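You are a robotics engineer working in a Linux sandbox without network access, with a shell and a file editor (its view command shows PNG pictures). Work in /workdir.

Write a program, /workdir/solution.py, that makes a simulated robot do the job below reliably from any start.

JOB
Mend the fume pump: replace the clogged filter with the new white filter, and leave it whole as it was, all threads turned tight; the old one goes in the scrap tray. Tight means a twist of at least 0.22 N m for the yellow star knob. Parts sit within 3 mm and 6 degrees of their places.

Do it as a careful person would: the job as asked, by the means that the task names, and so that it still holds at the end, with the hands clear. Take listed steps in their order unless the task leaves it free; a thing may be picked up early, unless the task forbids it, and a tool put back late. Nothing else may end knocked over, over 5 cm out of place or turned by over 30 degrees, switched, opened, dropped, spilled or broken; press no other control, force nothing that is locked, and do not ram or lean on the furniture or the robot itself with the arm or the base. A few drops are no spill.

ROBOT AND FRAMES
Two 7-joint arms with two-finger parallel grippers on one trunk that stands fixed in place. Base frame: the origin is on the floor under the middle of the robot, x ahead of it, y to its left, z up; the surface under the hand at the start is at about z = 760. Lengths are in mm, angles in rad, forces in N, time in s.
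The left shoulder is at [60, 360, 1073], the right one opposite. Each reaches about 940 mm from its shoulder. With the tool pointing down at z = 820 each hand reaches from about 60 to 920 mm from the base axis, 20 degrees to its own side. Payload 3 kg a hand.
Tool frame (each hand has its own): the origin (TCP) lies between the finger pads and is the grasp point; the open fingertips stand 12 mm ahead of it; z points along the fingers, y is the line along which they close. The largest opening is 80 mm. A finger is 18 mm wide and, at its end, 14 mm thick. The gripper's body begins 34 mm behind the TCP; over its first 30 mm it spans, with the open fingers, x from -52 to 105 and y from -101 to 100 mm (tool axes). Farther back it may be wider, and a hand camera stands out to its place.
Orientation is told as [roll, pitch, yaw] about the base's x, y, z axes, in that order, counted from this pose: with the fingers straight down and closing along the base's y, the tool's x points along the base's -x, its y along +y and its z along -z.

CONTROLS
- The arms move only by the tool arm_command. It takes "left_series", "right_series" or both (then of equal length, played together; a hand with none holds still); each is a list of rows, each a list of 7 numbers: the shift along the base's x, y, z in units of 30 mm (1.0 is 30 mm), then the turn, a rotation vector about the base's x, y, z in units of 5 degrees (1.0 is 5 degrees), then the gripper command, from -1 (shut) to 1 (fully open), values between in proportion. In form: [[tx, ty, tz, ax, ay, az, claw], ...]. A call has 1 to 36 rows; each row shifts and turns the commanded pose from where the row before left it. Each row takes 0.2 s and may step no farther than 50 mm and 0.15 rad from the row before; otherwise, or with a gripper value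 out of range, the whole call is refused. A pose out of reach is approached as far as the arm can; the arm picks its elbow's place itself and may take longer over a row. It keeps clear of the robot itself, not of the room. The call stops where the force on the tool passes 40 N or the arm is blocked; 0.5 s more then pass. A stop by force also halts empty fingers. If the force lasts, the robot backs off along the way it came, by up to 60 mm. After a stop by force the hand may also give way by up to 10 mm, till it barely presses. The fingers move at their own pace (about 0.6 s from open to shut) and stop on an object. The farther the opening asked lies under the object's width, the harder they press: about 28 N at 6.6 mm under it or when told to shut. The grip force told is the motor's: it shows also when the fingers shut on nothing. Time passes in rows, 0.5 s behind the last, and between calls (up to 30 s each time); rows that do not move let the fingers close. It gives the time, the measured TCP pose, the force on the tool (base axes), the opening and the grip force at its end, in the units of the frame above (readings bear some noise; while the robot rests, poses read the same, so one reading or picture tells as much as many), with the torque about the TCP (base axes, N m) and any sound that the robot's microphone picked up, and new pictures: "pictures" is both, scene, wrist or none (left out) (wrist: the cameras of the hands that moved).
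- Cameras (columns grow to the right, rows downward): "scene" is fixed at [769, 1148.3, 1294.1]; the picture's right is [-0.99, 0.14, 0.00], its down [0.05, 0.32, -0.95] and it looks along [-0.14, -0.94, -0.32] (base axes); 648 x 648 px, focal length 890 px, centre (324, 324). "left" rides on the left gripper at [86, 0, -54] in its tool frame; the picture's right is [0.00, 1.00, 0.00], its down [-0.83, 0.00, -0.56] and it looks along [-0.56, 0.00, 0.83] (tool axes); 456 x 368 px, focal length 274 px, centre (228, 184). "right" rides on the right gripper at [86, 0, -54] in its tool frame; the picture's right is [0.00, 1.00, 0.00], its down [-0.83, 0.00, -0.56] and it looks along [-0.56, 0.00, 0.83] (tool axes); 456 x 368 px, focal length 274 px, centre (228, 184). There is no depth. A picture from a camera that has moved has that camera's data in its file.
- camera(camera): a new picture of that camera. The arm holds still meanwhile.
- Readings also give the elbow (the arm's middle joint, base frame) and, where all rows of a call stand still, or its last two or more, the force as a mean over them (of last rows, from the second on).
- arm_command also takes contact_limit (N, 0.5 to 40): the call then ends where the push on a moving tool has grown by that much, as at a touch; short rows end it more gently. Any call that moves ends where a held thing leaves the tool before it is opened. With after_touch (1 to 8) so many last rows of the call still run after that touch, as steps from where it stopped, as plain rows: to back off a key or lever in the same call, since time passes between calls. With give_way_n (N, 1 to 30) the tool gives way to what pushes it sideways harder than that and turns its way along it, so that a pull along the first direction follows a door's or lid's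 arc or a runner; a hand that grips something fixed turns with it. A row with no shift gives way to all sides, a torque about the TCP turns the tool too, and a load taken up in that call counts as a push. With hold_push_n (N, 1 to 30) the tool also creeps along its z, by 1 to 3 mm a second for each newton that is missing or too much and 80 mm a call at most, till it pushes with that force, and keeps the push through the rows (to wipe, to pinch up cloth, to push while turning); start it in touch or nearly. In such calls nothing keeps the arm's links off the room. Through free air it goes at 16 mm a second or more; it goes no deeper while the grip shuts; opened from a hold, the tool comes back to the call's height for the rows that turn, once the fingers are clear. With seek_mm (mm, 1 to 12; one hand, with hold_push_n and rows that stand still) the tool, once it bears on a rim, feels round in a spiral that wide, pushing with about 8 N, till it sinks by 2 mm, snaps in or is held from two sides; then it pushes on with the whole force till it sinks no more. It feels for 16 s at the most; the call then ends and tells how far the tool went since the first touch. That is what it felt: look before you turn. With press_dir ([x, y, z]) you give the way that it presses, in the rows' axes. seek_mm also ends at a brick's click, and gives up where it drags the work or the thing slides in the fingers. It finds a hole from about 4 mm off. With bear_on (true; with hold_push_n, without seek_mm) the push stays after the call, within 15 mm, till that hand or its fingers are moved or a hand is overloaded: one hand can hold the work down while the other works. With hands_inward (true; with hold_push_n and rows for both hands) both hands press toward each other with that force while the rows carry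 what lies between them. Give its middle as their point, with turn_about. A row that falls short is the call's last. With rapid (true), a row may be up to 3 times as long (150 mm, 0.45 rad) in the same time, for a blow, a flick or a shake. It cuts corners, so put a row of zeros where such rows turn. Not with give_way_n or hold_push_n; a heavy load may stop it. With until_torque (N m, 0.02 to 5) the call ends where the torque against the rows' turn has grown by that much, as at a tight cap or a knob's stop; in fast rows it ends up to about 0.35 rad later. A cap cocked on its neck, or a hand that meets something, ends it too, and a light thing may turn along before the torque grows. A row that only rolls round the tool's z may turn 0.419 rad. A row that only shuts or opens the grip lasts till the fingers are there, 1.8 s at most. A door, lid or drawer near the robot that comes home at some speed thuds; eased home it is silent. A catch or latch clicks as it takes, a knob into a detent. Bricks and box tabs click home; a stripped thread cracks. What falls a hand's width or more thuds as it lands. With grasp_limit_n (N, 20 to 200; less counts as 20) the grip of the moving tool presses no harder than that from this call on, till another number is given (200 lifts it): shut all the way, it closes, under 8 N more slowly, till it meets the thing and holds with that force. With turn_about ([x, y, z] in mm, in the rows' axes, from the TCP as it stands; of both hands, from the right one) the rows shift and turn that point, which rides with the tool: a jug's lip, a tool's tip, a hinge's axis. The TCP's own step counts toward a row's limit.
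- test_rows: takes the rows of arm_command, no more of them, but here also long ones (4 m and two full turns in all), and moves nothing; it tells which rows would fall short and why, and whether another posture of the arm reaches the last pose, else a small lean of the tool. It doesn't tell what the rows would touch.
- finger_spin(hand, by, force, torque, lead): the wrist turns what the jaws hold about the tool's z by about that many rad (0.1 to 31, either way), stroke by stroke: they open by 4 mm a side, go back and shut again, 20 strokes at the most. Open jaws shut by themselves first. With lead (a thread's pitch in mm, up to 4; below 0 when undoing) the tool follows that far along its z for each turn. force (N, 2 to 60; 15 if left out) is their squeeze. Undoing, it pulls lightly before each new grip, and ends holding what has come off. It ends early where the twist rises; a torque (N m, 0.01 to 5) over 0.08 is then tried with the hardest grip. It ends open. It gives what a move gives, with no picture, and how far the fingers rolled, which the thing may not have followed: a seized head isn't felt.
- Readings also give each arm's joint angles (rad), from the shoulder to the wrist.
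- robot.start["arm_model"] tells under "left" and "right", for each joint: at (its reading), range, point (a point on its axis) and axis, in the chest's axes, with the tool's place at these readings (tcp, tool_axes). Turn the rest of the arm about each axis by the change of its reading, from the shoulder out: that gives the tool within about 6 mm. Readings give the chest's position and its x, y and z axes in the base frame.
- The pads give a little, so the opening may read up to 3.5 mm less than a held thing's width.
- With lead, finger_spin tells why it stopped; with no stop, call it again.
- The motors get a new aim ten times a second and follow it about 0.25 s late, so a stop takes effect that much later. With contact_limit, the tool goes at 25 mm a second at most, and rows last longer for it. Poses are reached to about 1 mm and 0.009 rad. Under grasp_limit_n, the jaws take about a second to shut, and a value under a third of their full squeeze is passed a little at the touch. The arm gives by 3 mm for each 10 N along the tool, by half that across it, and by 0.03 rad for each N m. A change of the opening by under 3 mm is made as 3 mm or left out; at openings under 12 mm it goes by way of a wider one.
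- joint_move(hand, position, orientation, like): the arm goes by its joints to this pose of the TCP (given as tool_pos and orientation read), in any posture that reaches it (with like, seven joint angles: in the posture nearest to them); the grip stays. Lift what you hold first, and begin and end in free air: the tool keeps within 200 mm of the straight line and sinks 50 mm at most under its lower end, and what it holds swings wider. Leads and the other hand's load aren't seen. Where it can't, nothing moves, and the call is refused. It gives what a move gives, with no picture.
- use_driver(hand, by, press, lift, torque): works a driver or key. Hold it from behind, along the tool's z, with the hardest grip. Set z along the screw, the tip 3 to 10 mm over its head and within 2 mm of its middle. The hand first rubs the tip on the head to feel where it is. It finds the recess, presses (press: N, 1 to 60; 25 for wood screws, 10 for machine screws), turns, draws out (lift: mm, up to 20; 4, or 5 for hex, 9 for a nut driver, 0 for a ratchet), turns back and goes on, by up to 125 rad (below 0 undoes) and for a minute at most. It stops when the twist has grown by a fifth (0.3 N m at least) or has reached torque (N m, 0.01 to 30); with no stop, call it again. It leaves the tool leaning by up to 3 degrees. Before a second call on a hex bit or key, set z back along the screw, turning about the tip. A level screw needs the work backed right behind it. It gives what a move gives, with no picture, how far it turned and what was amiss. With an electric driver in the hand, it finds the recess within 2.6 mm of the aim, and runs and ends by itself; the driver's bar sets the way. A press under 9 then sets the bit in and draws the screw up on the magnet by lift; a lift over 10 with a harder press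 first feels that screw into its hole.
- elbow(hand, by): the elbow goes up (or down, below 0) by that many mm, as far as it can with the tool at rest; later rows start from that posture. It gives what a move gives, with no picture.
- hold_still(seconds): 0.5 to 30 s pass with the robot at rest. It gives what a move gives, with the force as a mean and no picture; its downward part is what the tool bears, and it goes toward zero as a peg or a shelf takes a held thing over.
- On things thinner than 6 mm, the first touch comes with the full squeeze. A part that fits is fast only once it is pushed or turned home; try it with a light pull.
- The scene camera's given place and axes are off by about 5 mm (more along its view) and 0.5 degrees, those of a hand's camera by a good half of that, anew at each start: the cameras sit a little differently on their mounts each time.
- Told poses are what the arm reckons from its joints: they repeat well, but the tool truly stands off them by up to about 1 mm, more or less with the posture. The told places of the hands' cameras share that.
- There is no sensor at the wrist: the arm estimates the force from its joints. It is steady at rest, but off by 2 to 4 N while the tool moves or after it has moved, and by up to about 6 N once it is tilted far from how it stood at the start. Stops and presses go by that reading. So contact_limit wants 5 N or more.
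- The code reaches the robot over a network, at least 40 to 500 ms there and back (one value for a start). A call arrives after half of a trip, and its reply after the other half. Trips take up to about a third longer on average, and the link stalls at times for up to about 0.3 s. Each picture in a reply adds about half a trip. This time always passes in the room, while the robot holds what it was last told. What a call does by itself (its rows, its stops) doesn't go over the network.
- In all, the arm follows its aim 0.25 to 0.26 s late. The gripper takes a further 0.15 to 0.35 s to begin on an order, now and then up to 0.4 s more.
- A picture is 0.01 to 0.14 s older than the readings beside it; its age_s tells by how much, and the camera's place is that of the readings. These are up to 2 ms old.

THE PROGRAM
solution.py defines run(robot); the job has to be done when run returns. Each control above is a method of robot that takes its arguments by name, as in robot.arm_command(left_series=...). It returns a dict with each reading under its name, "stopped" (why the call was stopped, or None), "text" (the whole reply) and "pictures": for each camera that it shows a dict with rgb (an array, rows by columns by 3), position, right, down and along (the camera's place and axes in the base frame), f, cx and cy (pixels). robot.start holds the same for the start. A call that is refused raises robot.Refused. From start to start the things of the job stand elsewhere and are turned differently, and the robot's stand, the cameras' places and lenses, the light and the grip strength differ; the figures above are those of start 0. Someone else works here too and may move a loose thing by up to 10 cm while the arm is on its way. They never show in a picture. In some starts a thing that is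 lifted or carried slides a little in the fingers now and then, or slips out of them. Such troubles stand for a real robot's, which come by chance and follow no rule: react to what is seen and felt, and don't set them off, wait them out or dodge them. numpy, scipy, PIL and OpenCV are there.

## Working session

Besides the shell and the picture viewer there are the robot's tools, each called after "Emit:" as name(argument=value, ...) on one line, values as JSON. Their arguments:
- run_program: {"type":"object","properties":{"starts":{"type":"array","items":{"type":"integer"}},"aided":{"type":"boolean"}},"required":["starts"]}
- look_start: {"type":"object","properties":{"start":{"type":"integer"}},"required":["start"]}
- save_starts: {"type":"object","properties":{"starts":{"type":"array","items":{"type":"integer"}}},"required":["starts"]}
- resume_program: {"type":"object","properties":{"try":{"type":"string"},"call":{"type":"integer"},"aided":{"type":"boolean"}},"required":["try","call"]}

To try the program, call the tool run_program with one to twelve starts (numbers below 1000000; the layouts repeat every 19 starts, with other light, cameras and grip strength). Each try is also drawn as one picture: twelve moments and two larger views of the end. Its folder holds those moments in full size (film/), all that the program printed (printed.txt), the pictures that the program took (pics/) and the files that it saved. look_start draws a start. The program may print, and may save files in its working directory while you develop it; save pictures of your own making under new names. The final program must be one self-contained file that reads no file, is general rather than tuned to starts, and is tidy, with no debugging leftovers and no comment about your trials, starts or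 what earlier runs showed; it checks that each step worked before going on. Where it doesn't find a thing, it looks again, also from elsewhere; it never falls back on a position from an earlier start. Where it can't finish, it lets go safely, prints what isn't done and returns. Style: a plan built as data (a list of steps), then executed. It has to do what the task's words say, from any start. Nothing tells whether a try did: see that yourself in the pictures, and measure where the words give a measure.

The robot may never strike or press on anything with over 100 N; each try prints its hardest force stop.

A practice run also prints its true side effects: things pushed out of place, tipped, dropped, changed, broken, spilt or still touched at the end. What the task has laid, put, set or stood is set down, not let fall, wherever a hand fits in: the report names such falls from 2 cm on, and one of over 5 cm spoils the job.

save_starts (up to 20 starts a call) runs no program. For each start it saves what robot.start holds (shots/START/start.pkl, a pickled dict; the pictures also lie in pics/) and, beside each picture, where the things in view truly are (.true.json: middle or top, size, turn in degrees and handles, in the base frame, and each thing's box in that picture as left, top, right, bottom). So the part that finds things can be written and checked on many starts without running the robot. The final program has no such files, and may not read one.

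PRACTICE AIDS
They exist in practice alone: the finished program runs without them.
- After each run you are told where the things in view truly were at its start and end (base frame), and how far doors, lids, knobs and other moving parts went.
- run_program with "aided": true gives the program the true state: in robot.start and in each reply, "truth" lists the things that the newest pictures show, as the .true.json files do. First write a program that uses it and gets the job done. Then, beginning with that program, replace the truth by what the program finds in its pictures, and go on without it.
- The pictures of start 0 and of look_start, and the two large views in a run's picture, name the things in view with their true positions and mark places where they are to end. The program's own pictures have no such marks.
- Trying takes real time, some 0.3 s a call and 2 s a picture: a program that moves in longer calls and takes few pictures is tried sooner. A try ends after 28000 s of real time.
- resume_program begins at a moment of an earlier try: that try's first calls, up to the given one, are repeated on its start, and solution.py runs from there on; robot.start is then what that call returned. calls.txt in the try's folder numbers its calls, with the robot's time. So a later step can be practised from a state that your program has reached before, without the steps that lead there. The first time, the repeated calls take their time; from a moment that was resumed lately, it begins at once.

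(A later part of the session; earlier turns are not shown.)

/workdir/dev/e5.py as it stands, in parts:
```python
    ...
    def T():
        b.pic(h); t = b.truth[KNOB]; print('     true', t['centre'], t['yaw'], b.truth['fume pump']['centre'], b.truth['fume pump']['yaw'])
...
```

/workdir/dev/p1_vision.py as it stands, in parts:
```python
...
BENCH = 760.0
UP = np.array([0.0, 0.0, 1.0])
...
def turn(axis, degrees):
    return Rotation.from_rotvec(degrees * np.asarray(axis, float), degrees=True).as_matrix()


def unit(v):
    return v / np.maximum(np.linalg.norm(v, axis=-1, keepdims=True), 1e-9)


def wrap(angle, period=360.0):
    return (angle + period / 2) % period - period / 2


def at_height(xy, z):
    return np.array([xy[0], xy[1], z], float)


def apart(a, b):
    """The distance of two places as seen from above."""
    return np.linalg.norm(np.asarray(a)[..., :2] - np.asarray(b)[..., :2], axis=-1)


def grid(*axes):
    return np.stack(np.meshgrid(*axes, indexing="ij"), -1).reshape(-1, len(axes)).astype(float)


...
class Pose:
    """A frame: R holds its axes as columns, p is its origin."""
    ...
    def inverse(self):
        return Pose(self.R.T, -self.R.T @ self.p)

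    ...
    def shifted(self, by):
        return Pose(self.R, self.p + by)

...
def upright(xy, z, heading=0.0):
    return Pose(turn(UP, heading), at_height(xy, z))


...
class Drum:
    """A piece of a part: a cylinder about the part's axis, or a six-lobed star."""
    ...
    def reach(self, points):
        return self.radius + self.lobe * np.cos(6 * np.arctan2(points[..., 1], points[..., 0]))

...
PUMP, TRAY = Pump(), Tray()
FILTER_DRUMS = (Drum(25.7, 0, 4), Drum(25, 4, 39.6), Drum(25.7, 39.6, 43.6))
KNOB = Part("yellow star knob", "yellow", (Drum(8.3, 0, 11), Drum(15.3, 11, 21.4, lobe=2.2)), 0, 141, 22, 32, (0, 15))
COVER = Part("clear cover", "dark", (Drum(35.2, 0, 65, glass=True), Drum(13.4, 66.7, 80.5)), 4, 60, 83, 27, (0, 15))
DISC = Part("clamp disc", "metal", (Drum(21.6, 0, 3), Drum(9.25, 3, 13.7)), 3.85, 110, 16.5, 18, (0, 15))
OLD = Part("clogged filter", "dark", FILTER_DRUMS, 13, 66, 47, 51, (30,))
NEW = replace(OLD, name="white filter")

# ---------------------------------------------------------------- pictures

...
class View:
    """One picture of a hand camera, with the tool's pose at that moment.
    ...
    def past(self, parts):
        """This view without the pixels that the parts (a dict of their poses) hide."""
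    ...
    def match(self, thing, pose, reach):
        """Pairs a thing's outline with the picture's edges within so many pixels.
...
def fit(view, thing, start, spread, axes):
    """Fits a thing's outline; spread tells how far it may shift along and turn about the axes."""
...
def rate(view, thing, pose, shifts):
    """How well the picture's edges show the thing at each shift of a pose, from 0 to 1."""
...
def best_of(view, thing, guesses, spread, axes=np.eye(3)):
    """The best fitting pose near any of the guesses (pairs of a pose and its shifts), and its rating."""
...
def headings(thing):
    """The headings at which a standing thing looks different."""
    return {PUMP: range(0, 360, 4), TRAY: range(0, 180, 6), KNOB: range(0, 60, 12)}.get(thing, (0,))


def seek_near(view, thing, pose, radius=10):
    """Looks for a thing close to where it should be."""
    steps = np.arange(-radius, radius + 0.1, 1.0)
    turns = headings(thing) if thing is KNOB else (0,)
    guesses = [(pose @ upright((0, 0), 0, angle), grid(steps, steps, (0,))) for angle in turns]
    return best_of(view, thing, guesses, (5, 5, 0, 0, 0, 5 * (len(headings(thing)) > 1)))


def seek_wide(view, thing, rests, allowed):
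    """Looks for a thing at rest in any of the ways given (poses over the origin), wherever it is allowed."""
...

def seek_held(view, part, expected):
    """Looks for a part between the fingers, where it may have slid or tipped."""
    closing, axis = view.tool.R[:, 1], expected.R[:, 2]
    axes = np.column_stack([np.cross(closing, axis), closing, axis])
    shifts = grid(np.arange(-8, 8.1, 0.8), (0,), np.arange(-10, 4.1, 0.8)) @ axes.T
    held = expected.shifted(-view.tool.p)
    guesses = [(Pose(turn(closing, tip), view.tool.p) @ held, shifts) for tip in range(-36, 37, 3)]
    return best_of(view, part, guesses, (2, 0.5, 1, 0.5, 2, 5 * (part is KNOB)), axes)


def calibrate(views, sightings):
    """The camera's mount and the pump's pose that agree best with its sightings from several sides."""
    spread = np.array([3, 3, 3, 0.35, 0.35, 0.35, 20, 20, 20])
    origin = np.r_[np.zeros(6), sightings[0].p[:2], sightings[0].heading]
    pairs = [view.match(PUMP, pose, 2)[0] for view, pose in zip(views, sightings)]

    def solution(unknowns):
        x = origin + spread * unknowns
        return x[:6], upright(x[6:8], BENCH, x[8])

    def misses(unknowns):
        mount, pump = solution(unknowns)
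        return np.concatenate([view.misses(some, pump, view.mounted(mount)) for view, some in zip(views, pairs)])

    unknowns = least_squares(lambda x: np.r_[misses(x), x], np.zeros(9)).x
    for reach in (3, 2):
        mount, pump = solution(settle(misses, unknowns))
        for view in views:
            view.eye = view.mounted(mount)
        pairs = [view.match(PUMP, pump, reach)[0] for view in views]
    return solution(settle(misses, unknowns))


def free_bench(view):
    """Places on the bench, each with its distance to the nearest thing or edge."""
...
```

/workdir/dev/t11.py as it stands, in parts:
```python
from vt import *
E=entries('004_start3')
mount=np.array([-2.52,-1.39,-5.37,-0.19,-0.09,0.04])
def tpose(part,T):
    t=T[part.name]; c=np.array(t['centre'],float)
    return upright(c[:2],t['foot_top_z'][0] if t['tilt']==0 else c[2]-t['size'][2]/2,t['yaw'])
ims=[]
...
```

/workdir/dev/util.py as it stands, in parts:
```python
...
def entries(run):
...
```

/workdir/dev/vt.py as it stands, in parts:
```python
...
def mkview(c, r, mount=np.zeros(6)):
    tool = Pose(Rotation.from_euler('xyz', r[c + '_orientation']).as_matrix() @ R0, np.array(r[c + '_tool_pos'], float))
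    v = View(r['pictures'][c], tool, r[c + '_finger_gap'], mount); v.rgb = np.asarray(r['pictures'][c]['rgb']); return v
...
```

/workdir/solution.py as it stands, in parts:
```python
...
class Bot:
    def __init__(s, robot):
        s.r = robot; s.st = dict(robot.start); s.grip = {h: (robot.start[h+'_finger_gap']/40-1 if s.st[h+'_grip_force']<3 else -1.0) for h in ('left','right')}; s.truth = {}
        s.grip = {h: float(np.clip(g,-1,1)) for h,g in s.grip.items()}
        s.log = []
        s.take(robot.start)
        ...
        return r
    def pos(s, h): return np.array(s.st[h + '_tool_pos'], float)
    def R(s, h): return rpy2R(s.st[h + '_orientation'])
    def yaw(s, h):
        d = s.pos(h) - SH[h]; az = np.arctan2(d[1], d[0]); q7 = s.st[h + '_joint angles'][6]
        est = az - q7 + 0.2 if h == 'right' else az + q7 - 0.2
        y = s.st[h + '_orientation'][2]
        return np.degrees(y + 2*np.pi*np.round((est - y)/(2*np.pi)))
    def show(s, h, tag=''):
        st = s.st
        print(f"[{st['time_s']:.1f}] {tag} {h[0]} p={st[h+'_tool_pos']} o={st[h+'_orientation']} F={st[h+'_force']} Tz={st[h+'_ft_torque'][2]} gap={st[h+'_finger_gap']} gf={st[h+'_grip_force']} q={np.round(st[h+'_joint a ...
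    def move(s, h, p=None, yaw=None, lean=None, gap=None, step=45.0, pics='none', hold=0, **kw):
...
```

View /workdir/tmp/z.png

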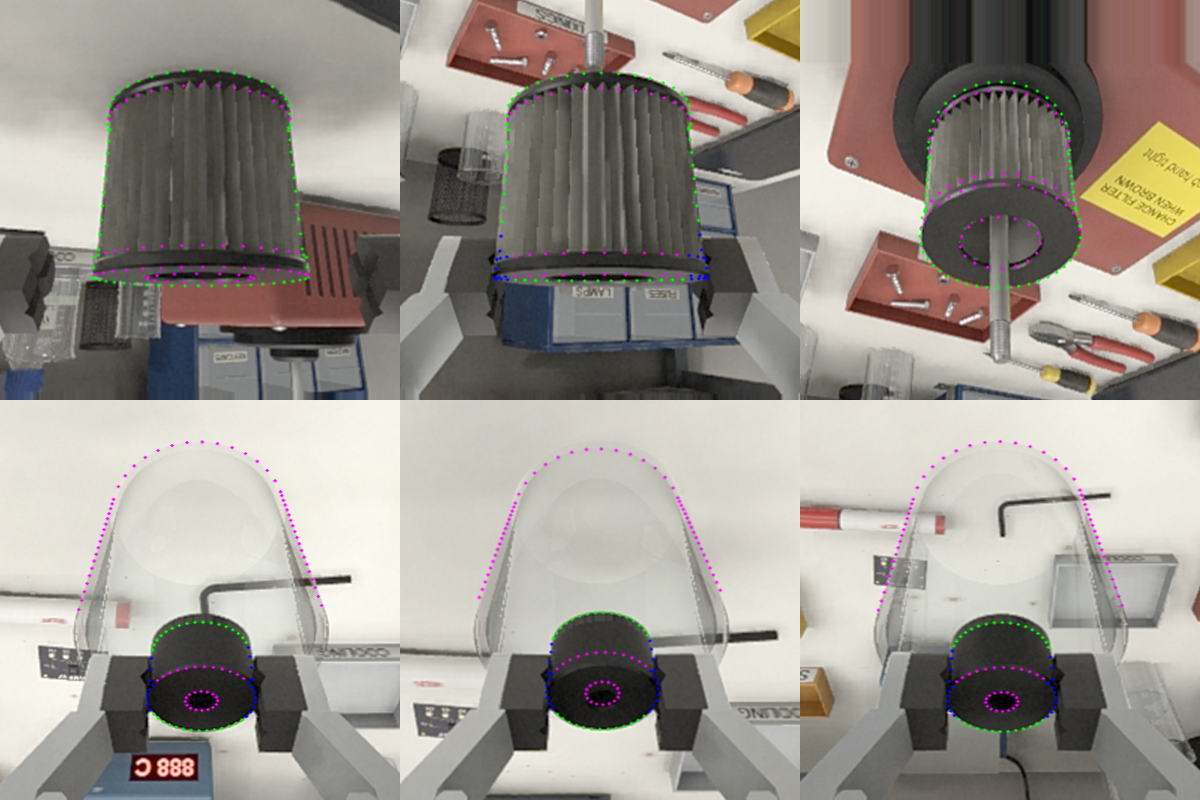

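```bash
cd /workdir/dev && cat > t6.py <<'E'
from vt import *
import sys
E=entries('004_start3')
mount=np.array([-2.52,-1.39,-5.37,-0.19,-0.09,0.04])
def tpose(part,T):
    t=T[part.name]; c=np.array(t['centre'],float)
    return upright(c[:2],t['foot_top_z'][0] if t['tilt']==0 else c[2]-t['size'][2]/2,t['yaw'])
def mk(name,x):
    if name=='cover': return replace(COVER,drums=(Drum(x[0],0,x[1],glass=True),Drum(x[2],x[3],x[4])),bore=x[5])
    if name=='filter': return replace(NEW,drums=(Drum(x[0],0,x[1]),Drum(x[2],x[1],x[3]-x[1]),Drum(x[0],x[3]-x[1],x[3])),bore=x[4])
cfg={'cover':(COVER,[35.7,65,13.4,63.5,80.5,4],[(7,8,9,64),(15,16,56,57,58)],(10,11,12,13,59,60,61)),
 'filter':(NEW,[25.7,2.5,25,43.6,13.5],[(38,39,40),(46,)],(41,42,43,44))}
name=sys.argv[1]; base,x0,groups,held=cfg[name]
views={i:mkview(*E[i][:2],mount) for g in groups+[held] for i in g}
truep={i:tpose(base,E[i][2]) for i in views}
def cost(x,show=False):
    part=mk(name,x); tot=[]
    for i,v in views.items():
        sp=(1,1,0,0,0,0) if i not in held else (.7,.7,0.5,0.5,0.5,0)
        p=fit(v,part,truep[i],sp,np.eye(3))
        r=(v.match(part,p,2)[1]+rate(v,part,p,np.zeros((1,3)))[0])/2
        tot.append(-r)
        if show: print(i,'held' if i in held else '',p.p-truep[i].p,round(p.tilt,1),round(r,2))
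    return np.mean(tot)
x=np.array(x0,float); best=cost(x)
for step in (0.5,0.5,0.25):
    for k in range(len(x)):
        if name=='cover' and k==1: continue
        for s in (step,-step):
            while True:
                y=x.copy(); y[k]+=s; c=cost(y)
                if c<best-1e-4: x,best=y,c
                else: break
print(name,x,best); cost(x,True)
E
export OMP_NUM_THREADS=1; python3 t6.py cover > ../tmp/a.txt 2>&1 & python3 t6.py filter > ../tmp/b.txt 2>&1; wait; cat ../tmp/a.txt ../tmp/b.txt
```

```text
cover [35.2  65.   13.4  63.75 80.5   3.75] -0.7858104342790047
7  [ 0.2  -0.29  0.  ] 0.0 0.82
8  [-0.05 -0.25  0.  ] 0.0 0.74
9  [-0.56 -0.14  0.  ] 0.0 0.72
64  [-1.07  0.36  0.  ] 0.0 0.79
15  [-0.95  0.42  0.  ] 0.0 0.82
16  [-0.83  0.55  0.  ] 0.0 0.84
56  [-0.54  0.62  0.  ] 0.0 0.82
57  [-0.94  0.58  0.  ] 0.0 0.82
58  [-0.77  0.53  0.  ] 0.0 0.79
10 held [-0.55 -0.25 -0.11] 0.5 0.77
11 held [-0.5   0.51 -0.14] 0.3 0.78
12 held [ 0.34  0.64 -0.39] 0.3 0.79
13 held [-0.51 -0.29 -0.66] 0.4 0.76
59 held [-0.79 -0.14 -0.65] 0.6 0.76
60 held [-1.15 -0.04  0.01] 0.5 0.79
61 held [ 0.    0.07 -0.01] 0.2 0.76
filter [25.7   2.5  25.   43.1  13.75] -0.6648581880347468
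38  [-0.35 -0.32  0.  ] 0.0 0.63
39  [-0.04  0.16  0.  ] 0.0 0.75
40  [ 0.1  -0.19  0.  ] 0.0 0.63
46  [-0.66  0.09  0.  ] 0.0 0.62
41 held [-0.16  0.11  0.15] 0.5 0.74
42 held [-0.6  -0.03 -0.05] 0.9 0.62
43 held [-0.42  0.11 -0.15] 0.4 0.66
44 held [ 0.06  0.69 -0.08] 0.5 0.67
```

```bash
cd /workdir && python3 - <<'E'
s=open('dev/p1_vision.py').read()
s=s.replace("(Drum(25.7, 0, 4), Drum(25, 4, 39.6), Drum(25.7, 39.6, 43.6))","(Drum(25.7, 0, 2.5), Drum(25, 2.5, 40.8), Drum(25.7, 40.8, 43.3))")
s=s.replace("(Drum(35.2, 0, 65, glass=True), Drum(13.4, 66.7, 80.5)), 4,","(Drum(35.3, 0, 65, glass=True), Drum(13.4, 63.8, 80.5)), 3.8,")
s=s.replace("FILTER_DRUMS, 13, 66","FILTER_DRUMS, 13.7, 66")
open('dev/p1_vision.py','w').write(s)
E
grep -h -i "pull" runs/00[3-6]_start3/printed.txt | cut -c1-260 | head -14; echo; grep -h -i "set\|place\|put" runs/004_start3/printed.txt | cut -c1-250 | head -20; sed -n 1,200p dev/e3.py | head -70
```

```text
[507.2] pull r p=[585.0, 19.7, 927.6] o=[-0.003, -0.007, -0.77] F=[-0.6, 0.0, -0.1] Tz=0.13 gap=32.7 gf=31.6 q=[-0.11, 0.65, 0.85, 1.78, -0.58, 0.98, 1.75] stopped in row 2 (right hand): the force on the tool changed by as much as was asked; the commanded pose
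[522.3] pull r p=[584.6, 19.9, 926.6] o=[0.004, 0.005, -0.782] F=[-1.1, -0.3, 0.1] Tz=0.06 gap=31.0 gf=26.9 q=[-0.1, 0.64, 0.84, 1.79, -0.56, 0.96, 1.75] stopped in row 2 (right hand): the force on the tool changed by as much as was asked; the commanded pose n

KNOB, COVER, DISC, OLD, NEW = 'yellow star knob', 'clear cover', 'clamp disc', 'clogged filter', 'white filter'
def run(robot):
    b = Bot(robot)
    try: go(b, robot)
    finally: b.save()
def go(b, robot):
    h = 'right'
    P = np.array([585., 20, 0]); Z = lambda z: np.array([0, 0, z], float)
    def at(xy, z): return np.array([xy[0], xy[1], z], float)
    def down(h, xy, z, yaw, lean, name, limit=6):
        b.move(h, at(xy, z), yaw, lean, step=4, contact_limit=limit, pics='wrist'); b.show(h, 'down'); b.tr(name)
    def pick(h, xy, z, yaw, lean, gap, name, high):
        b.move(h, at(xy, high), yaw, lean, gap=gap, pics='wrist'); b.show(h, 'over ' + name); b.tr(name)
        b.move(h, at(xy, z + 25), yaw, lean, pics='wrist')
        down(h, xy, z, yaw, lean, name, 10)
        b.jaws(h, 0); b.show(h, 'shut')
        b.move(h, at(xy, z + 15), yaw, lean, step=8, pics='wrist'); b.show(h, 'lift'); b.tr(name)
        b.move(h, at(xy, high), yaw, lean, step=25, pics='wrist'); b.show(h, 'up'); b.tr(name)
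    def put(h, xy, z, yaw, lean, gap, name, high):
        b.move(h, at(xy, high), yaw, lean, pics='wrist'); b.show(h, 'carry ' + name); b.tr(name)
        b.move(h, at(xy, z + 10), yaw, lean, pics='wrist')
        down(h, xy, z - 5, yaw, lean, name)
        b.jaws(h, gap); b.show(h, 'open')
        b.move(h, at(xy, z + 50), yaw, lean, pics='wrist'); b.tr(name)
    K, C, D = (600, -380), (620, -190), (520, -250)
    b.move(h, at(P, 960), None, 0, pics='wrist'); b.show(h, 'knob up')
    b.roll(h, 0 - b.yaw(h)); b.show(h, 'rolled')
    put(h, K, 782, 0, 0, 60, KNOB, 960)
    b.move(h, at(K, 960), 0, 0, pics='wrist')
    pick(h, P, 903, 20, 0, 60, COVER, 1005)
    b.move(h, at(C, 1005), 0, 0)
    put(h, C, 843, 0, 0, 60, COVER, 900)
    b.move(h, at(C, 960), 0, 0, pics='wrist')
    pick(h, P, 886.5, 20, 0, 50, DISC, 945)
    put(h, D, 776.5, 0, 0, 50, DISC, 945)
    b.move(h, at(D, 900), 0, 0, pics='wrist')
    b.move(h, at((480, -200), 900), 0, 0, pics='wrist')
    g = 'left'
    pick(g, P, 872, -30, 30, 80, OLD, 975)
    put(g, (615, 265), 872 - 64, 0, 30, 80, OLD, 975)
    b.move(g, (500, 300, 1000), 0, 0, pics='both')
    N = (489, -95)
    pick(h, N, 874 - 66, 30, 30, 80, NEW, 975)
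    b.move(h, at(P, 975), 30, 30, pics='wrist'); b.tr(NEW)
    b.move(h, at(P, 930), 30, 30, step=15, contact_limit=8, pics='wrist'); b.show(h, 'in'); b.tr(NEW)
    down(h, P, 868, 30, 30, NEW)
    b.jaws(h, 80); b.move(h, at(P, 950), 30, 30, pics='wrist'); b.tr(NEW)
    b.move(h, at(D, 950), 0, 0)
    pick(h, D, 776.5, 0, 0, 50, DISC, 945)
    b.move(h, at(P, 945), 20, 0, pics='wrist'); b.tr(DISC)
    b.move(h, at(P, 932), 20, 0, pics='wrist')
    down(h, P, 883, 20, 0, DISC)
    if b.pos(h)[2] > 892:
        b.rows(h, [[0]*6+[-1]]*2, hold_push_n=8, seek_mm=5); b.show(h, 'seek')
        down(h, b.pos(h), 883, 20, 0, DISC)
    b.jaws(h, 50); b.move(h, at(P, 960), 20, 0, pics='wrist'); b.tr(DISC)
    b.move(h, at(C, 960), 0, 0)
    pick(h, C, 843, 0, 0, 60, COVER, 1005)
    b.move(h, at(P, 1005), 20, 0, pics='wrist'); b.tr(COVER)
    b.move(h, at(P, 935), 20, 0, step=15, contact_limit=8, pics='wrist'); b.show(h, 'in'); b.tr(COVER)
    down(h, P, 899, 20, 0, COVER)
    if b.pos(h)[2] > 906:
        b.rows(h, [[0]*6+[-1]]*2, hold_push_n=8, seek_mm=5); b.show(h, 'seek')
        down(h, b.pos(h), 899, 20, 0, COVER)
    b.jaws(h, 60); b.move(h, at(P, 960), 20, 0, pics='wrist'); b.tr(COVER)
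    b.move(h, at(K, 960), 0, 0)
    pick(h, K, 782, 0, 0, 60, KNOB, 960)
    b.move(h, at(P, 960), 20, 0, pics='wrist'); b.tr(KNOB)
    b.roll(h, 255 - b.yaw(h)); b.show(h, 'rolled')
    b.move(h, at(P, 938), 255, 0, pics='wrist'); b.show(h, 'over')
```

```bash
cd /workdir/dev && python3 - <<'E'
s=open('p1_vision.py').read()
old=s[s.index("def seek_held"):s.index("def calibrate")]
new='''def seek_held(view, part, expected):
    """Looks for a part between the fingers: as it was held, unless it has plainly slid or tipped."""
    closing, axis = view.tool.R[:, 1], expected.R[:, 2]
    axes = np.column_stack([np.cross(closing, axis), closing, axis])
    steps = np.arange(-8, 8.1, 0.8)
    shifts = grid(steps, (0,), steps - 3) @ axes.T
    guesses = [(Pose(turn(closing, tip), view.tool.p) @ expected.shifted(-view.tool.p), shifts)
               for tip in range(-36, 37, 3)]
    spin = 5 * (part is KNOB)
    firm, firm_rating = best_of(view, part, [(expected, np.zeros((1, 3)))], (0.8, 0.3, 0.6, 0.3, 0.6, spin), axes)
    slid, slid_rating = best_of(view, part, guesses, (2, 0.3, 1, 0.3, 2, spin), axes)
    return (slid, slid_rating) if slid_rating > firm_rating + 0.08 else (firm, firm_rating)


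'''
s=s.replace(old,new)
open('p1_vision.py','w').write(s)
E
cat > p2_motion.py <<'E'


# ---------------------------------------------------------------- the arms

class Trouble(Exception):
    """Something has gone wrong that is worth another try."""


POINTING_DOWN = np.diag([-1.0, 1.0, -1.0])
CAMERA = np.array([86.0, 0.0, -54.0])
HAND_BODY = np.array([(-52, -101, -200), (105, 101, -34)])
SHOULDER_SPAN, ARM_SPAN, WRIST_SPAN = 88.0, 711.0, 207.0


@dataclass
class Stance:
    """How the tool stands: its point, its yaw, and its lean about the line along which it closes."""
    p: np.ndarray
    yaw: float
    lean: float

    @property
    def pose(self):
        return Pose(turn(UP, self.yaw) @ turn((0, -1, 0), self.lean) @ POINTING_DOWN, self.p)

    def raised(self, by):
        return replace(self, p=self.p + by * UP)

    def at_least(self, z):
        return self.raised(max(z - self.p[2], 0))

    def towards(self, goal, step):
        """Stances on the straight way to a goal, one for each row."""
        count = max(1, int(np.ceil(max(np.linalg.norm(goal.p - self.p) / step,
                                       np.hypot(goal.yaw - self.yaw, goal.lean - self.lean) / 7.5))))
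        return [Stance(*row) for row in zip(*(np.linspace(a, b, count + 1)[1:] for a, b in
                                              ((self.p, goal.p), (self.yaw, goal.yaw), (self.lean, goal.lean))))]

    def clearance(self, points, gap):
        """How near the hand comes to any of the points when it goes down to this stance."""
        fingers = np.array([(-12, -gap / 2 - 18, -34), (12, gap / 2 + 18, 12)])
        local = np.concatenate([self.raised(z).pose.local(points) for z in (0, 15, 30, 45, 60)])
        return min(np.linalg.norm(local - np.clip(local, *box), axis=1).min() for box in (HAND_BODY, fingers))


class Arm:
    def __init__(self, robot, side):
        self.robot, self.side, self.readings = robot, side, robot.start
        self.sense = 1 if side == "right" else -1
        self.shoulder = np.array([60.0, -360.0 * self.sense, 1073.0])
        self.home = Stance(np.array([470.0, -400.0 * self.sense, 1090.0]), 0.0, 0.0)
        self.opening = 80.0
        self.mount = np.zeros(6)
        self.held = None       # the part between the fingers
        self.in_hand = None    # its pose in the tool's frame

    def read(self, name):
        return np.array(self.readings[f"{self.side}_{name}"], float)

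    @property
    def tool(self):
        return Pose(Rotation.from_euler("xyz", self.read("orientation")).as_matrix() @ POINTING_DOWN,
                    self.read("tool_pos"))

    @property
    def stance(self):
        """The present stance; the wrist joint tells which whole turn the yaw is in."""
        _, pitch, yaw = np.degrees(self.read("orientation"))
        rough = self.bearing(self.tool.p) + self.sense * (12 - np.degrees(self.read("joint angles")[6]))
        return Stance(self.tool.p, rough + wrap(yaw - rough), -pitch)

    def bearing(self, place):
        return np.degrees(np.arctan2(place[1] - self.shoulder[1], place[0] - self.shoulder[0]))

    def yaws(self, place):
        """The yaws that the wrist allows over a place, in rising order."""
        return np.sort(self.bearing(place) + self.sense * np.arange(-70, 171, 10))

    def reaches(self, *stances):
        wrists = np.array([stance.p - WRIST_SPAN * stance.pose.R[:, 2] for stance in stances])
        out = apart(wrists, self.shoulder) - SHOULDER_SPAN
        return np.all((np.hypot(out, wrists[:, 2] - self.shoulder[2]) < ARM_SPAN) & (out > 130))

    def watching(self, place, z, yaw=None, lean=0.0, slant=24.0):
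        """A stance at height z whose camera sees a place at that slant, or the nearest one in reach."""
        stance = Stance(at_height(place, z), self.bearing(place) if yaw is None else yaw, lean)
        camera = stance.pose.place(CAMERA)
        ahead = (camera[2] - place[2]) * np.tan(np.radians(slant)) * turn(UP, stance.yaw)[:, 0]
        stance.p += at_height(place - camera - ahead, 0)
        for _ in range(60):
            if not self.reaches(stance):
                stance.p += 5 * unit(at_height(self.home.p - stance.p, 0))
        return stance

    def carrying(self, place, yaw):
        """The stance in which the held part stands upright with its foot at a place."""
        axis, height = self.in_hand.R[:, 2], self.held.drums[1].low
        stance = Stance(place + height * UP, yaw, np.degrees(np.arctan2(-axis[0], -axis[2])))
        stance.p -= stance.pose.R @ self.in_hand.place(height * UP)
        return stance

    def play(self, stances, **options):
        """Goes through the stances, one a row.  Tells whether the robot stopped on the way."""
        for first in range(0, len(stances), 36):
            poses = [self.tool] + [stance.pose for stance in stances[first:first + 36]]
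            self.command([[*(b.p - a.p) / 30, *Rotation.from_matrix(b.R @ a.R.T).as_rotvec(degrees=True) / 5]
                          for a, b in zip(poses, poses[1:])], **options)
            if self.readings["stopped"]:
                return True
        return False

    def command(self, steps, **options):
        rows = [[*map(float, step), self.opening / 40 - 1] for step in steps]
        self.readings = self.robot.arm_command(**{f"{self.side}_series": rows}, pictures="none", **options)
        self.check_hold()

    def check_hold(self):
        if self.held and self.read("finger_gap") < self.held.grip_width - 7:
            raise Trouble(f"the {self.held.name} has slipped out of the fingers")

    def move(self, *goals):
        """Goes through free air by way of the goals."""
        path = [self.stance]
        for goal in goals:
            path += path[-1].towards(goal, 35 if self.held else 45) + [goal]
        if self.play(path[1:-1]) or np.linalg.norm(self.tool.p - goals[-1].p) > 8:
            raise Trouble(f"the {self.side} hand did not get through ({self.readings['stopped']})")

    def feel(self, goal, force=6.0, step=4.0):
        """Goes slowly to a goal, but only as far as a touch.  Gives the distance that is left."""
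        left = np.inf
        for _ in range(3):
            stopped = self.play(self.stance.towards(goal, step), contact_limit=force)
            left, before = np.linalg.norm(goal.p - self.tool.p), left
            if not stopped or left < 6.5 or before - left < 1.5:
                break
        return left

    def jaws(self, opening):
        self.opening = min(opening, 80.0)
        self.command([[0] * 6])

    def look(self):
        self.readings = self.robot.camera(camera=self.side)
        self.check_hold()
        return View(self.readings["pictures"][self.side], self.tool, self.read("finger_gap"), self.mount)
E
cat > p3_job.py <<'E'


# ---------------------------------------------------------------- the job

SEEN, FOUND = 0.45, 0.56     # ratings that count where a thing is expected, and anywhere else
HOVER = 45.0                 # height over a grip from which the last look is taken
SURVEY_HEIGHT = 1090.0
LOOKOUTS = grid((660, 480, 860), (-80, 250, -420), (BENCH,))
THREAD_TURNS = 6.0           # about as many turns of the knob are on the stud when it is home
TIGHT = 0.37                 # twist to turn the knob to: well over what is asked, to allow for noisy readings


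class Job:
    def __init__(self, robot):
        self.arms = [Arm(robot, "right"), Arm(robot, "left")]
        self.where = {}        # the pose of each thing whose place is known and that is in no hand
        self.lost = {}         # the place where each missing part was last
        self.bench = None      # places on the bench and the free room round them
        self.calibrated = set()
        self.at_work = set(self.arms)

    # -- what is where

    def seat(self, part):
        return self.where[PUMP].shifted(part.seat * UP)

    def seated(self, part):
        return part in self.where and apart(self.where[part].p, self.where[PUMP].p) < 10 \
            and self.where[part].p[2] > BENCH + PUMP.top

    def parts(self, but=None):
        """The poses of all the parts whose place is known, in a hand or not."""
        poses = {thing: pose for thing, pose in self.where.items() if isinstance(thing, Part)}
        poses.update({arm.held: arm.tool @ arm.in_hand for arm in self.arms if arm.held})
        return {part: pose for part, pose in poses.items() if part is not but}

    def obstacles(self, part, on_stud):
        """Points of the things that the hand must miss when it has a part on the stud or elsewhere."""
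        points = [pose.place(thing.solid) for thing, pose in self.where.items()
                  if thing is not part and not (on_stud and self.seated(thing))]
        return np.concatenate(points if on_stud else points + [self.where[PUMP].place(PUMP.stud)])

    def safe_height(self, arm, part=None):
        """The height of the tool point at which the hand and its load pass over everything."""
        part = part or arm.held
        if part is None:
            return BENCH + KNOB.seat + KNOB.height + 30
        hang = part.grip_height if part is not arm.held else \
            arm.tool.p[2] - (arm.tool @ arm.in_hand).place(part.solid)[:, 2].min()
        return BENCH + PUMP.height + hang + 14

    def note_pump(self, pose):
        """Takes over a new sighting of the pump, together with the parts that sit on it."""
        old = self.where.get(PUMP, pose)
        if apart(old.p, pose.p) < 2.5:
            pose = upright((old.p + pose.p) / 2, BENCH, pose.heading)
        change = pose @ old.inverse()
        self.where.update({part: change @ self.where[part] for part in self.parts() if self.seated(part)})
        self.where[PUMP] = pose

    # -- getting about and looking

    def travel(self, arm, goal):
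        """Brings a hand to a stance over the top of everything, with the other hand out of the way."""
        for other in self.at_work - {arm}:
            self.send_home(other)
        self.at_work = {arm}
        self.go_over(arm, goal)

    def go_over(self, arm, goal):
        here, z = arm.stance, self.safe_height(arm)
        if apart(here.p, goal.p) < 12 and abs(here.yaw - goal.yaw) < 15:
            arm.move(goal)
        else:
            arm.move(*[here.at_least(z)] * int(here.p[2] < z - 2), *[goal.at_least(z)] * int(goal.p[2] < z - 2), goal)

    def send_home(self, arm):
        self.go_over(arm, arm.home)

    def nearest_arm(self, place):
        """The hand to look at a place with; a hand that holds a part stays in charge."""
        return min(self.arms, key=lambda arm: (arm.held is None, apart(arm.shoulder, place) - 80 * arm.sense))

    def survey_view(self, arm, place):
        self.travel(arm, arm.watching(at_height(place, BENCH), SURVEY_HEIGHT))
        return arm.look()

    def search(self, thing, places, allowed, rests=None):
        """Looks for a thing from above each of the places in turn, till it is found."""
        rests = rests or [upright((0, 0), BENCH, heading) for heading in headings(thing)]
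        for place in places:
            view = self.survey_view(self.nearest_arm(place), place)
            pose, rating = seek_wide(view.past(self.parts(but=thing)), thing, rests, allowed)
            if rating > (SEEN if thing is PUMP else FOUND):
                return pose
        raise Trouble(f"the {thing.name} is nowhere to be seen")

    def search_round(self, thing, place, rests=None, radius=170):
        """Looks for a thing that has left its place: there first, then from other sides and farther afield."""
        others = [pose.p for part, pose in self.parts(but=thing).items() if part in self.where and not self.seated(part)]

        def allowed(places):
            free = [apart(places, other) > 25 for other in others]
            return np.all([apart(places, place) < radius, *free], 0)

        return self.search(thing, place + grid((0, 60), (0, 130, -130), (0,)), allowed, rests)

    def sight_pump(self, view):
        """Checks the pump's place in a picture, and finds it anew if it is not there."""
        pose, rating = seek_near(view.past(self.parts()), PUMP, self.where[PUMP])
        self.note_pump(pose if rating > SEEN else self.search_round(PUMP, self.where[PUMP].p))
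        return rating > SEEN

    def calibrate_hand(self, arm):
        """Learns how the hand's camera sits on its mount, from views of the pump from several sides."""
        label = self.where[PUMP].place((-5, 50, PUMP.top))
        views, sightings = [], []
        for swing, z in ((165, 985), (15, 1010), (-60, 975), (110, 1020), (-20, 1000)):
            yaw, lean = arm.bearing(label) + arm.sense * swing, 6 if swing < 90 else -15
            self.travel(arm, arm.watching(label, z, yaw, lean, slant=22 + lean))
            view = arm.look().past(self.parts())
            pose, rating = seek_near(view, PUMP, self.where[PUMP], 18)
            if rating > SEEN:
                views.append(view)
                sightings.append(pose)
            if len(views) == 3:
                arm.mount, pose = calibrate(views, sightings)
                self.note_pump(pose)
                self.where[PUMP] = pose
                self.calibrated.add(arm)
                return
        self.note_pump(self.search_round(PUMP, self.where[PUMP].p))
        raise Trouble("the pump is not clearly seen from all sides")

    def find_again(self, part):
        """Finds a part that has been moved or has fallen."""
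        place = self.lost[part]
        levels = [BENCH] + [BENCH + part.seat, BENCH + PUMP.top] * int(apart(place, self.where[PUMP].p) < 200)
        rests = [upright((0, 0), z, heading) for z in levels for heading in headings(part)]
        self.where[part] = self.search_round(part, place, rests)
        del self.lost[part]

    def sight(self, arm, part):
        """Checks in a close look that a part is where it should be, and tells how far off it was."""
        view, before = arm.look(), self.where[part]
        if self.seated(part) and not self.sight_pump(view):
            return np.inf
        pose, rating = seek_near(view.past({}), part, self.where[part])
        if rating < SEEN:
            self.lost[part] = self.where.pop(part).p
            self.find_again(part)
            return np.inf
        if self.seated(part) and part.tone != "dark" or part is COVER and self.seated(part):
            pose = upright(self.where[PUMP].p, pose.p[2], pose.heading)
        self.where[part] = pose
        return apart(before.p, pose.p)

    def sight_held(self, arm, view):
        """Checks how the part lies between the fingers."""
        pose, rating = seek_held(view, arm.held, arm.tool @ arm.in_hand)
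        if rating > SEEN:
            arm.in_hand = arm.tool.inverse() @ pose
        return rating > SEEN

    # -- choosing how to stand

    def best_stance(self, arm, part, stances, on_stud=False, yaw=None):
        """Of the stances in reach and clear of everything, the one nearest to a yaw, or None."""
        points, z = self.obstacles(part, on_stud), self.safe_height(arm, part)
        for stance in sorted(stances, key=lambda s: abs(s.yaw - (arm.bearing(s.p) if yaw is None else yaw))):
            if arm.reaches(stance, stance.at_least(z)) and stance.clearance(points, part.grip_width + 26) > 7:
                return stance
        return None

    def grip_stance(self, arm, part, pose, lean, yaw=None):
        """A stance in which to take a part that stands at a pose, or None.  The knob is taken by its flats."""
        place = pose.p + part.grip_height * UP
        yaws = arm.yaws(place)
        if part is KNOB:
            yaws = np.arange(yaws[0] + (pose.heading - yaws[0]) % 60, yaws[-1], 60)
        on_stud = apart(place, self.where[PUMP].p) < 10
        return self.best_stance(arm, part, [Stance(place, angle, lean) for angle in yaws], on_stud, yaw)

    def put_stance(self, arm, place, yaw=None):
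        stances = [arm.carrying(place, angle) for angle in arm.yaws(place)]
        return self.best_stance(arm, arm.held, stances, apart(place, self.where[PUMP].p) < 10, yaw)

    def stroke_range(self, arm, lean):
        """The lowest and highest yaw between which a hand can turn the knob, a whole number of lobes apart."""
        place = at_height(self.where[PUMP].p, self.safe_height(arm, KNOB))
        yaws = [yaw for yaw in arm.yaws(place) if arm.reaches(Stance(place, yaw, lean))] or [0]
        return yaws[0], yaws[0] + (yaws[-1] - yaws[0] + 1) // 60 * 60

    def choose_hand(self, part, goal):
        """The hand and lean that can take a part and bring it to a goal, if there is one."""
        for arm in self.arms:
            for lean in part.leans:
                stances = [self.grip_stance(arm, part, pose, lean) for pose in (self.where[part], goal) if pose]
                if all(stances) and (part is not KNOB or np.ptp(self.stroke_range(arm, lean)) > 100):
                    return arm, lean
        raise Trouble(f"no hand can take the {part.name} where it stands")

    def parking(self, arm):
        """A place on free bench for the held part, and the stance that puts it there."""
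        part, (places, room) = arm.held, self.bench
        cost = apart(places, self.where[PUMP].p) + 4 * np.maximum(95 - room, 0)
        free = room > 55
        for thing, pose in self.where.items():
            if not self.seated(thing):
                cost += 4 * np.maximum(70 + part.height + thing.height - apart(places, pose.p), 0)
                free &= apart(places, pose.p) > part.radius + thing.radius + 45
        for place in places[free][np.argsort(cost[free])][::5][:150]:
            stance = self.put_stance(arm, place)
            if stance:
                return place, stance
        raise Trouble(f"there is no free place for the {part.name}")

    # -- taking and letting go

    def holder(self, part):
        return next((arm for arm in self.arms if arm.held is part), None)

    def take(self, part, goal=None, turning=False):
        """Closes a hand on a part, after a close look at it; gives that hand."""
        for _ in range(5):
            if part in self.lost:
                self.find_again(part)
            arm, lean = self.choose_hand(part, goal)
            if arm not in self.calibrated:
                self.calibrate_hand(arm)
            yaw = self.stroke_range(arm, lean)[0] + 30 if turning else None
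            stance = self.grip_stance(arm, part, self.where[part], lean, yaw)
            arm.opening = min(part.grip_width + 26, 80)
            self.travel(arm, stance.raised(HOVER))
            if self.sight(arm, part) < 8:
                stance = self.grip_stance(arm, part, self.where[part], lean, stance.yaw)
                if stance:
                    break
        else:
            raise Trouble(f"the {part.name} does not stay in its place")
        arm.move(stance.raised(HOVER - 15))
        if arm.feel(stance, force=8) > 2.5:
            raise Trouble(f"the hand met something on its way down to the {part.name}")
        self.grip(arm, part)
        return arm

    def grip(self, arm, part):
        arm.jaws(0)
        if abs(arm.read("finger_gap") - part.grip_width) > 5:
            raise Trouble(f"the fingers did not get hold of the {part.name}")
        arm.held, arm.in_hand = part, arm.tool.inverse() @ self.where.pop(part)
        arm.in_hand.p[1] -= arm.in_hand.place(part.grip_height * UP)[1]

    def release(self, arm, z=None):
        """Opens the hand; the part stays upright where it is, with its foot at height z if that is known."""
        part, pose = arm.held, arm.tool @ arm.in_hand
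        arm.held, self.where[part] = None, upright(pose.p, pose.p[2] if z is None else z, pose.heading)
        arm.jaws(part.grip_width + 16)

    def hold(self, part, goal=None):
        """Gives the hand that holds a part clear of its place, taking the part up first if need be."""
        arm = self.holder(part) or self.take(part, goal)
        foot = (arm.tool @ arm.in_hand).p
        if apart(foot, self.where[PUMP].p) < 10 and foot[2] < BENCH + PUMP.height:
            if arm.feel(arm.stance.raised(BENCH + PUMP.height + 8 - foot[2]), force=10, step=5) > 7:
                raise Trouble(f"the {part.name} does not come off the stud")
        return arm

    def set_down(self, arm, place, stance):
        """Lowers the held part until it stands at a place, lets go and checks it."""
        part = arm.held
        self.travel(arm, stance.raised(55))
        self.sight_held(arm, arm.look())
        stance = self.put_stance(arm, place, stance.yaw) or stance
        arm.move(stance.raised(48))
        if arm.feel(stance.raised(-12)) > 18:
            raise Trouble(f"something is in the way of the {part.name}")
        self.release(arm, place[2])
        arm.move(arm.stance.raised(HOVER))
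        self.sight(arm, part)

    def put_on_stud(self, arm, z, yaw=None):
        """Lowers the held part over the stud until its foot rests at height z."""
        part = arm.held
        for _ in range(3):
            pump = self.where[PUMP]
            lean = arm.carrying(pump.p, 0).lean
            self.travel(arm, arm.watching(pump.place((0, 10, PUMP.top)), self.safe_height(arm) + 5,
                                          lean=lean, slant=max(lean, 0) + 20))
            view = arm.look()
            self.sight_held(arm, view)
            if self.sight_pump(view) and apart(pump.p, self.where[PUMP].p) < 8:
                break
        else:
            raise Trouble("the pump does not stay in its place")
        stance = self.put_stance(arm, at_height(self.where[PUMP].p, z), yaw)
        if stance is None:
            raise Trouble(f"the {part.name} cannot be brought to the stud as it is held")
        self.travel(arm, stance.raised(BENCH + PUMP.height + 10 - z))
        for _ in range(3):
            arm.feel(replace(stance, p=at_height(arm.tool.p if _ else stance.p, stance.p[2] - 5)))
            if arm.tool.p[2] < stance.p[2] + 2.5:
                return
            arm.command([[0] * 6] * 2, hold_push_n=8, seek_mm=4, press_dir=[0, 0, -1])
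        raise Trouble(f"the {part.name} does not go down the stud")

    # -- turning the knob

    def twist(self, arm, by, rate=23.0, **options):
        """Turns the hand about the stud, along the thread.  Gives the angle that it got round."""
        start, axis = arm.stance, self.where[PUMP].p
        if abs(start.lean) < 1 and (apart(start.p, axis) < 1.5 or not arm.held):
            start = Stance(at_height(axis, start.p[2]), start.yaw, 0.0)
        else:
            rate = min(rate, 7.5)
        lead = PUMP.pitch / 360 * bool(arm.held)
        arm.play([Stance(axis + turn(UP, angle) @ (start.p - axis) + lead * angle * UP, start.yaw + angle, start.lean)
                  for angle in np.linspace(0, by, 1 + int(np.ceil(abs(by) / rate)))], **options)
        return arm.stance.yaw - start.yaw

    def regrip(self, arm, yaw, lean):
        """Lets go of the knob on the stud and takes it again by the flats that are nearest to a yaw."""
        yaw = arm.stance.yaw + 60 * round((yaw - arm.stance.yaw) / 60)
        self.release(arm)
        self.where[KNOB].p[:2] = self.where[PUMP].p[:2]
        arm.move(Stance(self.where[KNOB].p + KNOB.grip_height * UP, arm.stance.yaw, lean))
        self.twist(arm, yaw - arm.stance.yaw)
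        self.grip(arm, KNOB)

    def lifts_off(self, arm):
        """Pulls lightly at the knob; it stays in the raised hand if it is off its thread."""
        start = arm.stance
        if not arm.play(start.towards(start.raised(14), 1.5), contact_limit=6):
            return True
        arm.feel(start, step=1.5)
        return False

    def torque(self, arm):
        return float(arm.read("ft_torque")[2])

    def draw_tight(self, arm):
        """Turns on in small steps while the mean of the last readings is under the twist wanted."""
        readings = []
        for _ in range(20):
            self.twist(arm, -3)
            readings.append(self.torque(arm))
            if len(readings) >= 4 and np.mean(readings[-4:]) > TIGHT \
                    or len(readings) >= 8 and np.mean(readings[-8:]) > TIGHT - 0.06:
                return True
        return False

    # -- the steps of the plan

    def find(self, thing):
        """Finds one of the things that stand about at the start."""
        if thing is PUMP:
            self.note_pump(self.search(PUMP, LOOKOUTS, lambda places: places[:, 0] > 0))
            self.where.update({part: self.seat(part) for part in (OLD, DISC, COVER, KNOB)})
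            self.calibrate_hand(self.arms[0])
            return
        pump = self.where[PUMP].p
        sides = [pump + (0, -230, 0), pump + (0, 230, 0)][::1 if thing is NEW else -1]
        self.where[thing] = self.search(thing, [*sides, *LOOKOUTS],
                                        lambda places: (apart(places, pump) > 70) & (apart(places, pump) < 450))

    def map_bench(self, _):
        self.bench = free_bench(self.survey_view(self.arms[0], self.where[PUMP].p + (0, -400, 0)))

    def unscrew(self, knob):
        if not self.holder(knob) and not self.seated(knob):
            return
        arm = self.holder(knob) or self.take(knob, turning=True)
        lean = min(knob.leans, key=lambda lean: abs(lean - arm.stance.lean))
        low, high = self.stroke_range(arm, lean)
        turned = 0.0
        while turned < 360 * 2 * THREAD_TURNS:
            turned += self.twist(arm, high - arm.stance.yaw)
            if turned > 360 * THREAD_TURNS / 2 and self.lifts_off(arm):
                return
            self.regrip(arm, low, lean)
        raise Trouble(f"the {knob.name} does not come off its thread")

    def set_aside(self, part):
        if self.holder(part) or self.seated(part):
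            arm = self.hold(part)
            self.set_down(arm, *self.parking(arm))

    def discard(self, part):
        arm = self.hold(part, self.where[TRAY].shifted(TRAY.floor * UP))
        tray = self.where[TRAY]
        lean = arm.carrying(tray.p, 0).lean
        self.travel(arm, arm.watching(tray.p, self.safe_height(arm), lean=lean, slant=lean + 14))
        pose, rating = seek_near(arm.look().past(self.parts()), TRAY, tray)
        self.where[TRAY] = pose if rating > SEEN else self.search_round(TRAY, tray.p)
        place = self.where[TRAY].p + TRAY.floor * UP
        stance = self.put_stance(arm, place)
        if stance is None:
            raise Trouble(f"the {TRAY.name} is out of reach")
        self.set_down(arm, place, stance)
        if np.abs(self.where[TRAY].local(self.where[part].p)[:2]).max() > 30:
            raise Trouble(f"the {part.name} is not in the {TRAY.name}")

    def install(self, part):
        arm = self.hold(part, self.seat(part))
        self.put_on_stud(arm, BENCH + part.seat)
        self.release(arm, BENCH + part.seat)
        arm.move(arm.stance.raised(HOVER))
        self.sight(arm, part)
        if not self.seated(part) or apart(self.where[part].p, self.where[PUMP].p) > 3:
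            raise Trouble(f"the {part.name} does not sit in its place")

    def screw_on(self, knob):
        arm = self.hold(knob, self.seat(knob))
        lean = min(knob.leans, key=lambda lean: abs(lean - arm.carrying(arm.tool.p, 0).lean))
        low, high = self.stroke_range(arm, lean)
        self.put_on_stud(arm, BENCH + knob.seat + THREAD_TURNS * PUMP.pitch, high)
        turned = -self.twist(arm, low - arm.stance.yaw, rate=7.5, until_torque=0.25)
        if self.lifts_off(arm):
            raise Trouble(f"the {knob.name} has not caught the thread")
        while turned < 360 * 2 * THREAD_TURNS:
            self.regrip(arm, high, lean)
            near_home = turned + high - low > 360 * (THREAD_TURNS - 0.5)
            turned -= self.twist(arm, low - arm.stance.yaw, 7.5 if near_home else 23, until_torque=0.2)
            if self.holder(knob).readings["stopped"]:
                if arm.stance.yaw < low + 50:
                    self.regrip(arm, arm.stance.yaw + 60, lean)
                if self.draw_tight(arm):
                    self.release(arm)
                    arm.move(arm.stance.raised(HOVER))
                    return
        raise Trouble(f"the {knob.name} does not come tight")

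    def withdraw(self, _):
        for arm in self.at_work:
            self.send_home(arm)

    # -- when something has gone wrong

    def recover(self):
        """Gets the hands clear, ready for another try."""
        for arm in self.at_work:
            if arm.held and arm.read("finger_gap") < arm.held.grip_width - 7:
                self.lost[arm.held], arm.held = arm.tool.p, None
            if not arm.held:
                arm.jaws(80)
                arm.move(arm.stance.at_least(self.safe_height(arm)))


Step = namedtuple("Step", "aim action thing")

PLAN = [
    Step("find the pump", Job.find, PUMP),
    Step("find the scrap tray", Job.find, TRAY),
    Step("find the new filter", Job.find, NEW),
    Step("find free room on the bench", Job.map_bench, None),
    Step("unscrew the knob", Job.unscrew, KNOB),
    Step("set the knob aside", Job.set_aside, KNOB),
    Step("set the cover aside", Job.set_aside, COVER),
    Step("set the clamp disc aside", Job.set_aside, DISC),
    Step("put the clogged filter in the scrap tray", Job.discard, OLD),
    Step("fit the new filter", Job.install, NEW),
    Step("put the clamp disc back", Job.install, DISC),
    Step("put the cover back", Job.install, COVER),
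    Step("screw the knob on tight", Job.screw_on, KNOB),
    Step("take the hands away", Job.withdraw, None),
]


def run(robot):
    job = Job(robot)
    for number, step in enumerate(PLAN):
        for _ in range(4):
            try:
                step.action(job, step.thing)
                break
            except Trouble as trouble:
                print(f"{step.aim}: {trouble}")
                job.recover()
        else:
            print("Not done:", "; ".join(step.aim for step in PLAN[number:]))
            return
    print("The pump is mended.")
E
cat > p9_dev.py <<'E'


# ================================================================ development logging
import pickle, traceback, builtins, zlib, io, time as _time
_LOG, _PICS, _TRUTH, _LAST = [], [], {}, {}
np.set_printoptions(suppress=True, precision=1, linewidth=200)
def _log(*a): _LOG.append(f"[{_LAST.get('time_s', 0):.1f} #{_LAST.get('n', 0)}] " + " ".join(str(x) for x in a))
def _take(r):
    _LAST['time_s'] = r['time_s']; _LAST['n'] = _LAST.get('n', -1) + 1
    t = r.get('truth')
    if t:
        if isinstance(t, dict): t = t.get('things', t)
        for x in t:
            if 'centre' in x: _TRUTH[x['name']] = dict(x, n=_LAST['n'])
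def _true(thing):
    t = _TRUTH.get(getattr(thing, 'name', ''))
    if not t: return ''
    return f"TRUE{'' if t['n'] == _LAST['n'] else '(old)'} {t['centre']} yaw {t['yaw']} tilt {t['tilt']}"
class _Robot:
    def __init__(s, r): s.r = r; s.start = r.start; s.Refused = r.Refused; _take(r.start)
    def __getattr__(s, name):
        f = getattr(s.r, name)
        def call(**kw):
            r = f(**kw); _take(r)
            h = kw.get('camera') or ('left' if 'left_series' in kw else 'right')
            if name == 'camera':
                p = dict(r['pictures'][h]); p['rgb'] = cv2.imencode('.png', np.asarray(p['rgb']))[1].tobytes()
                _PICS.append(dict(n=_LAST['n'], side=h, picture=p, truth=dict(_TRUTH), mount=[a.mount for a in _LAST['job'].arms if a.side == h][0],
                                  where={k.name: (v.R, v.p.copy()) for k, v in {**_LAST['job'].where, **_LAST['job'].parts()}.items()},
                                  **{k: r[h + '_' + k] for k in ('tool_pos', 'orientation', 'finger_gap')}))
                _log('  pic', len(_PICS) - 1, h)
            else:
                opts = {k: v for k, v in kw.items() if k not in ('left_series', 'right_series', 'pictures')}
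                extra = r['text'].split('chest axes')[1].split(']]')[1].strip()[:200] if 'chest axes' in r['text'] else ''
                _log('  ', h[0], len(kw.get(h + '_series', [])), opts or '', r[h + '_tool_pos'], np.degrees(r[h + '_orientation']), 'F', r[h + '_force'], 'T', r[h + '_ft_torque'][2], 'gap', r[h + '_finger_gap'], (r['stopped'] or '')[:90], extra)
            return r
        return call
def _wrap_seek(name):
    f = globals()[name]
    def g(view, thing, *a, **k):
        t = _time.process_time(); pose, r = f(view, thing, *a, **k)
        c = None if pose is None else pose.place(thing.height / 2 * UP)
        _log(name, thing.name, c, '' if pose is None else f"head {pose.heading:.0f} tilt {pose.tilt:.1f}", f"r={r:.2f} ({_time.process_time() - t:.1f}s)", _true(thing))
        return pose, r
    globals()[name] = g
for _n in ('seek_near', 'seek_wide', 'seek_held'): _wrap_seek(_n)
_calibrate = calibrate
def calibrate(v, s):
    m, p = _calibrate(v, s); _log('CAL', np.round(m, 2).tolist(), p.p, round(p.heading, 1), [round(float(x.match(PUMP, p, 2)[1]), 2) for x in v], _true(DISC)); return m, p
def _step(step):
    def action(job, thing):
        _LAST['job'] = job; _log('STEP', step.aim); return step.action(job, thing)
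    return step._replace(action=action)
PLAN = [_step(s) for s in PLAN]
def print(*a):
    _log('PRINT', *a); builtins.print(f"[{_LAST['time_s']:.0f}]", *a)
_run = run
def run(robot):
    try: _run(_Robot(robot))
    except BaseException:
        _LOG.append(traceback.format_exc()); builtins.print(traceback.format_exc()[-600:])
    finally:
        open('log.txt', 'w').write('\n'.join(_LOG) + '\n'); pickle.dump(_PICS, open('pics.pkl', 'wb'))
E
cat > build.sh <<'E'
#!/bin/sh
cd /workdir/dev
cat p1_vision.py p2_motion.py p3_job.py > clean.py
if [ "$1" = clean ]; then cp clean.py ../solution.py; else cat clean.py p9_dev.py $1 > ../solution.py; fi
python3 -c "import ast;ast.parse(open('/workdir/solution.py').read())" && wc -l ../solution.py
E
chmod +x build.sh; ./build.sh
```

```text
1170 ../solution.py
```

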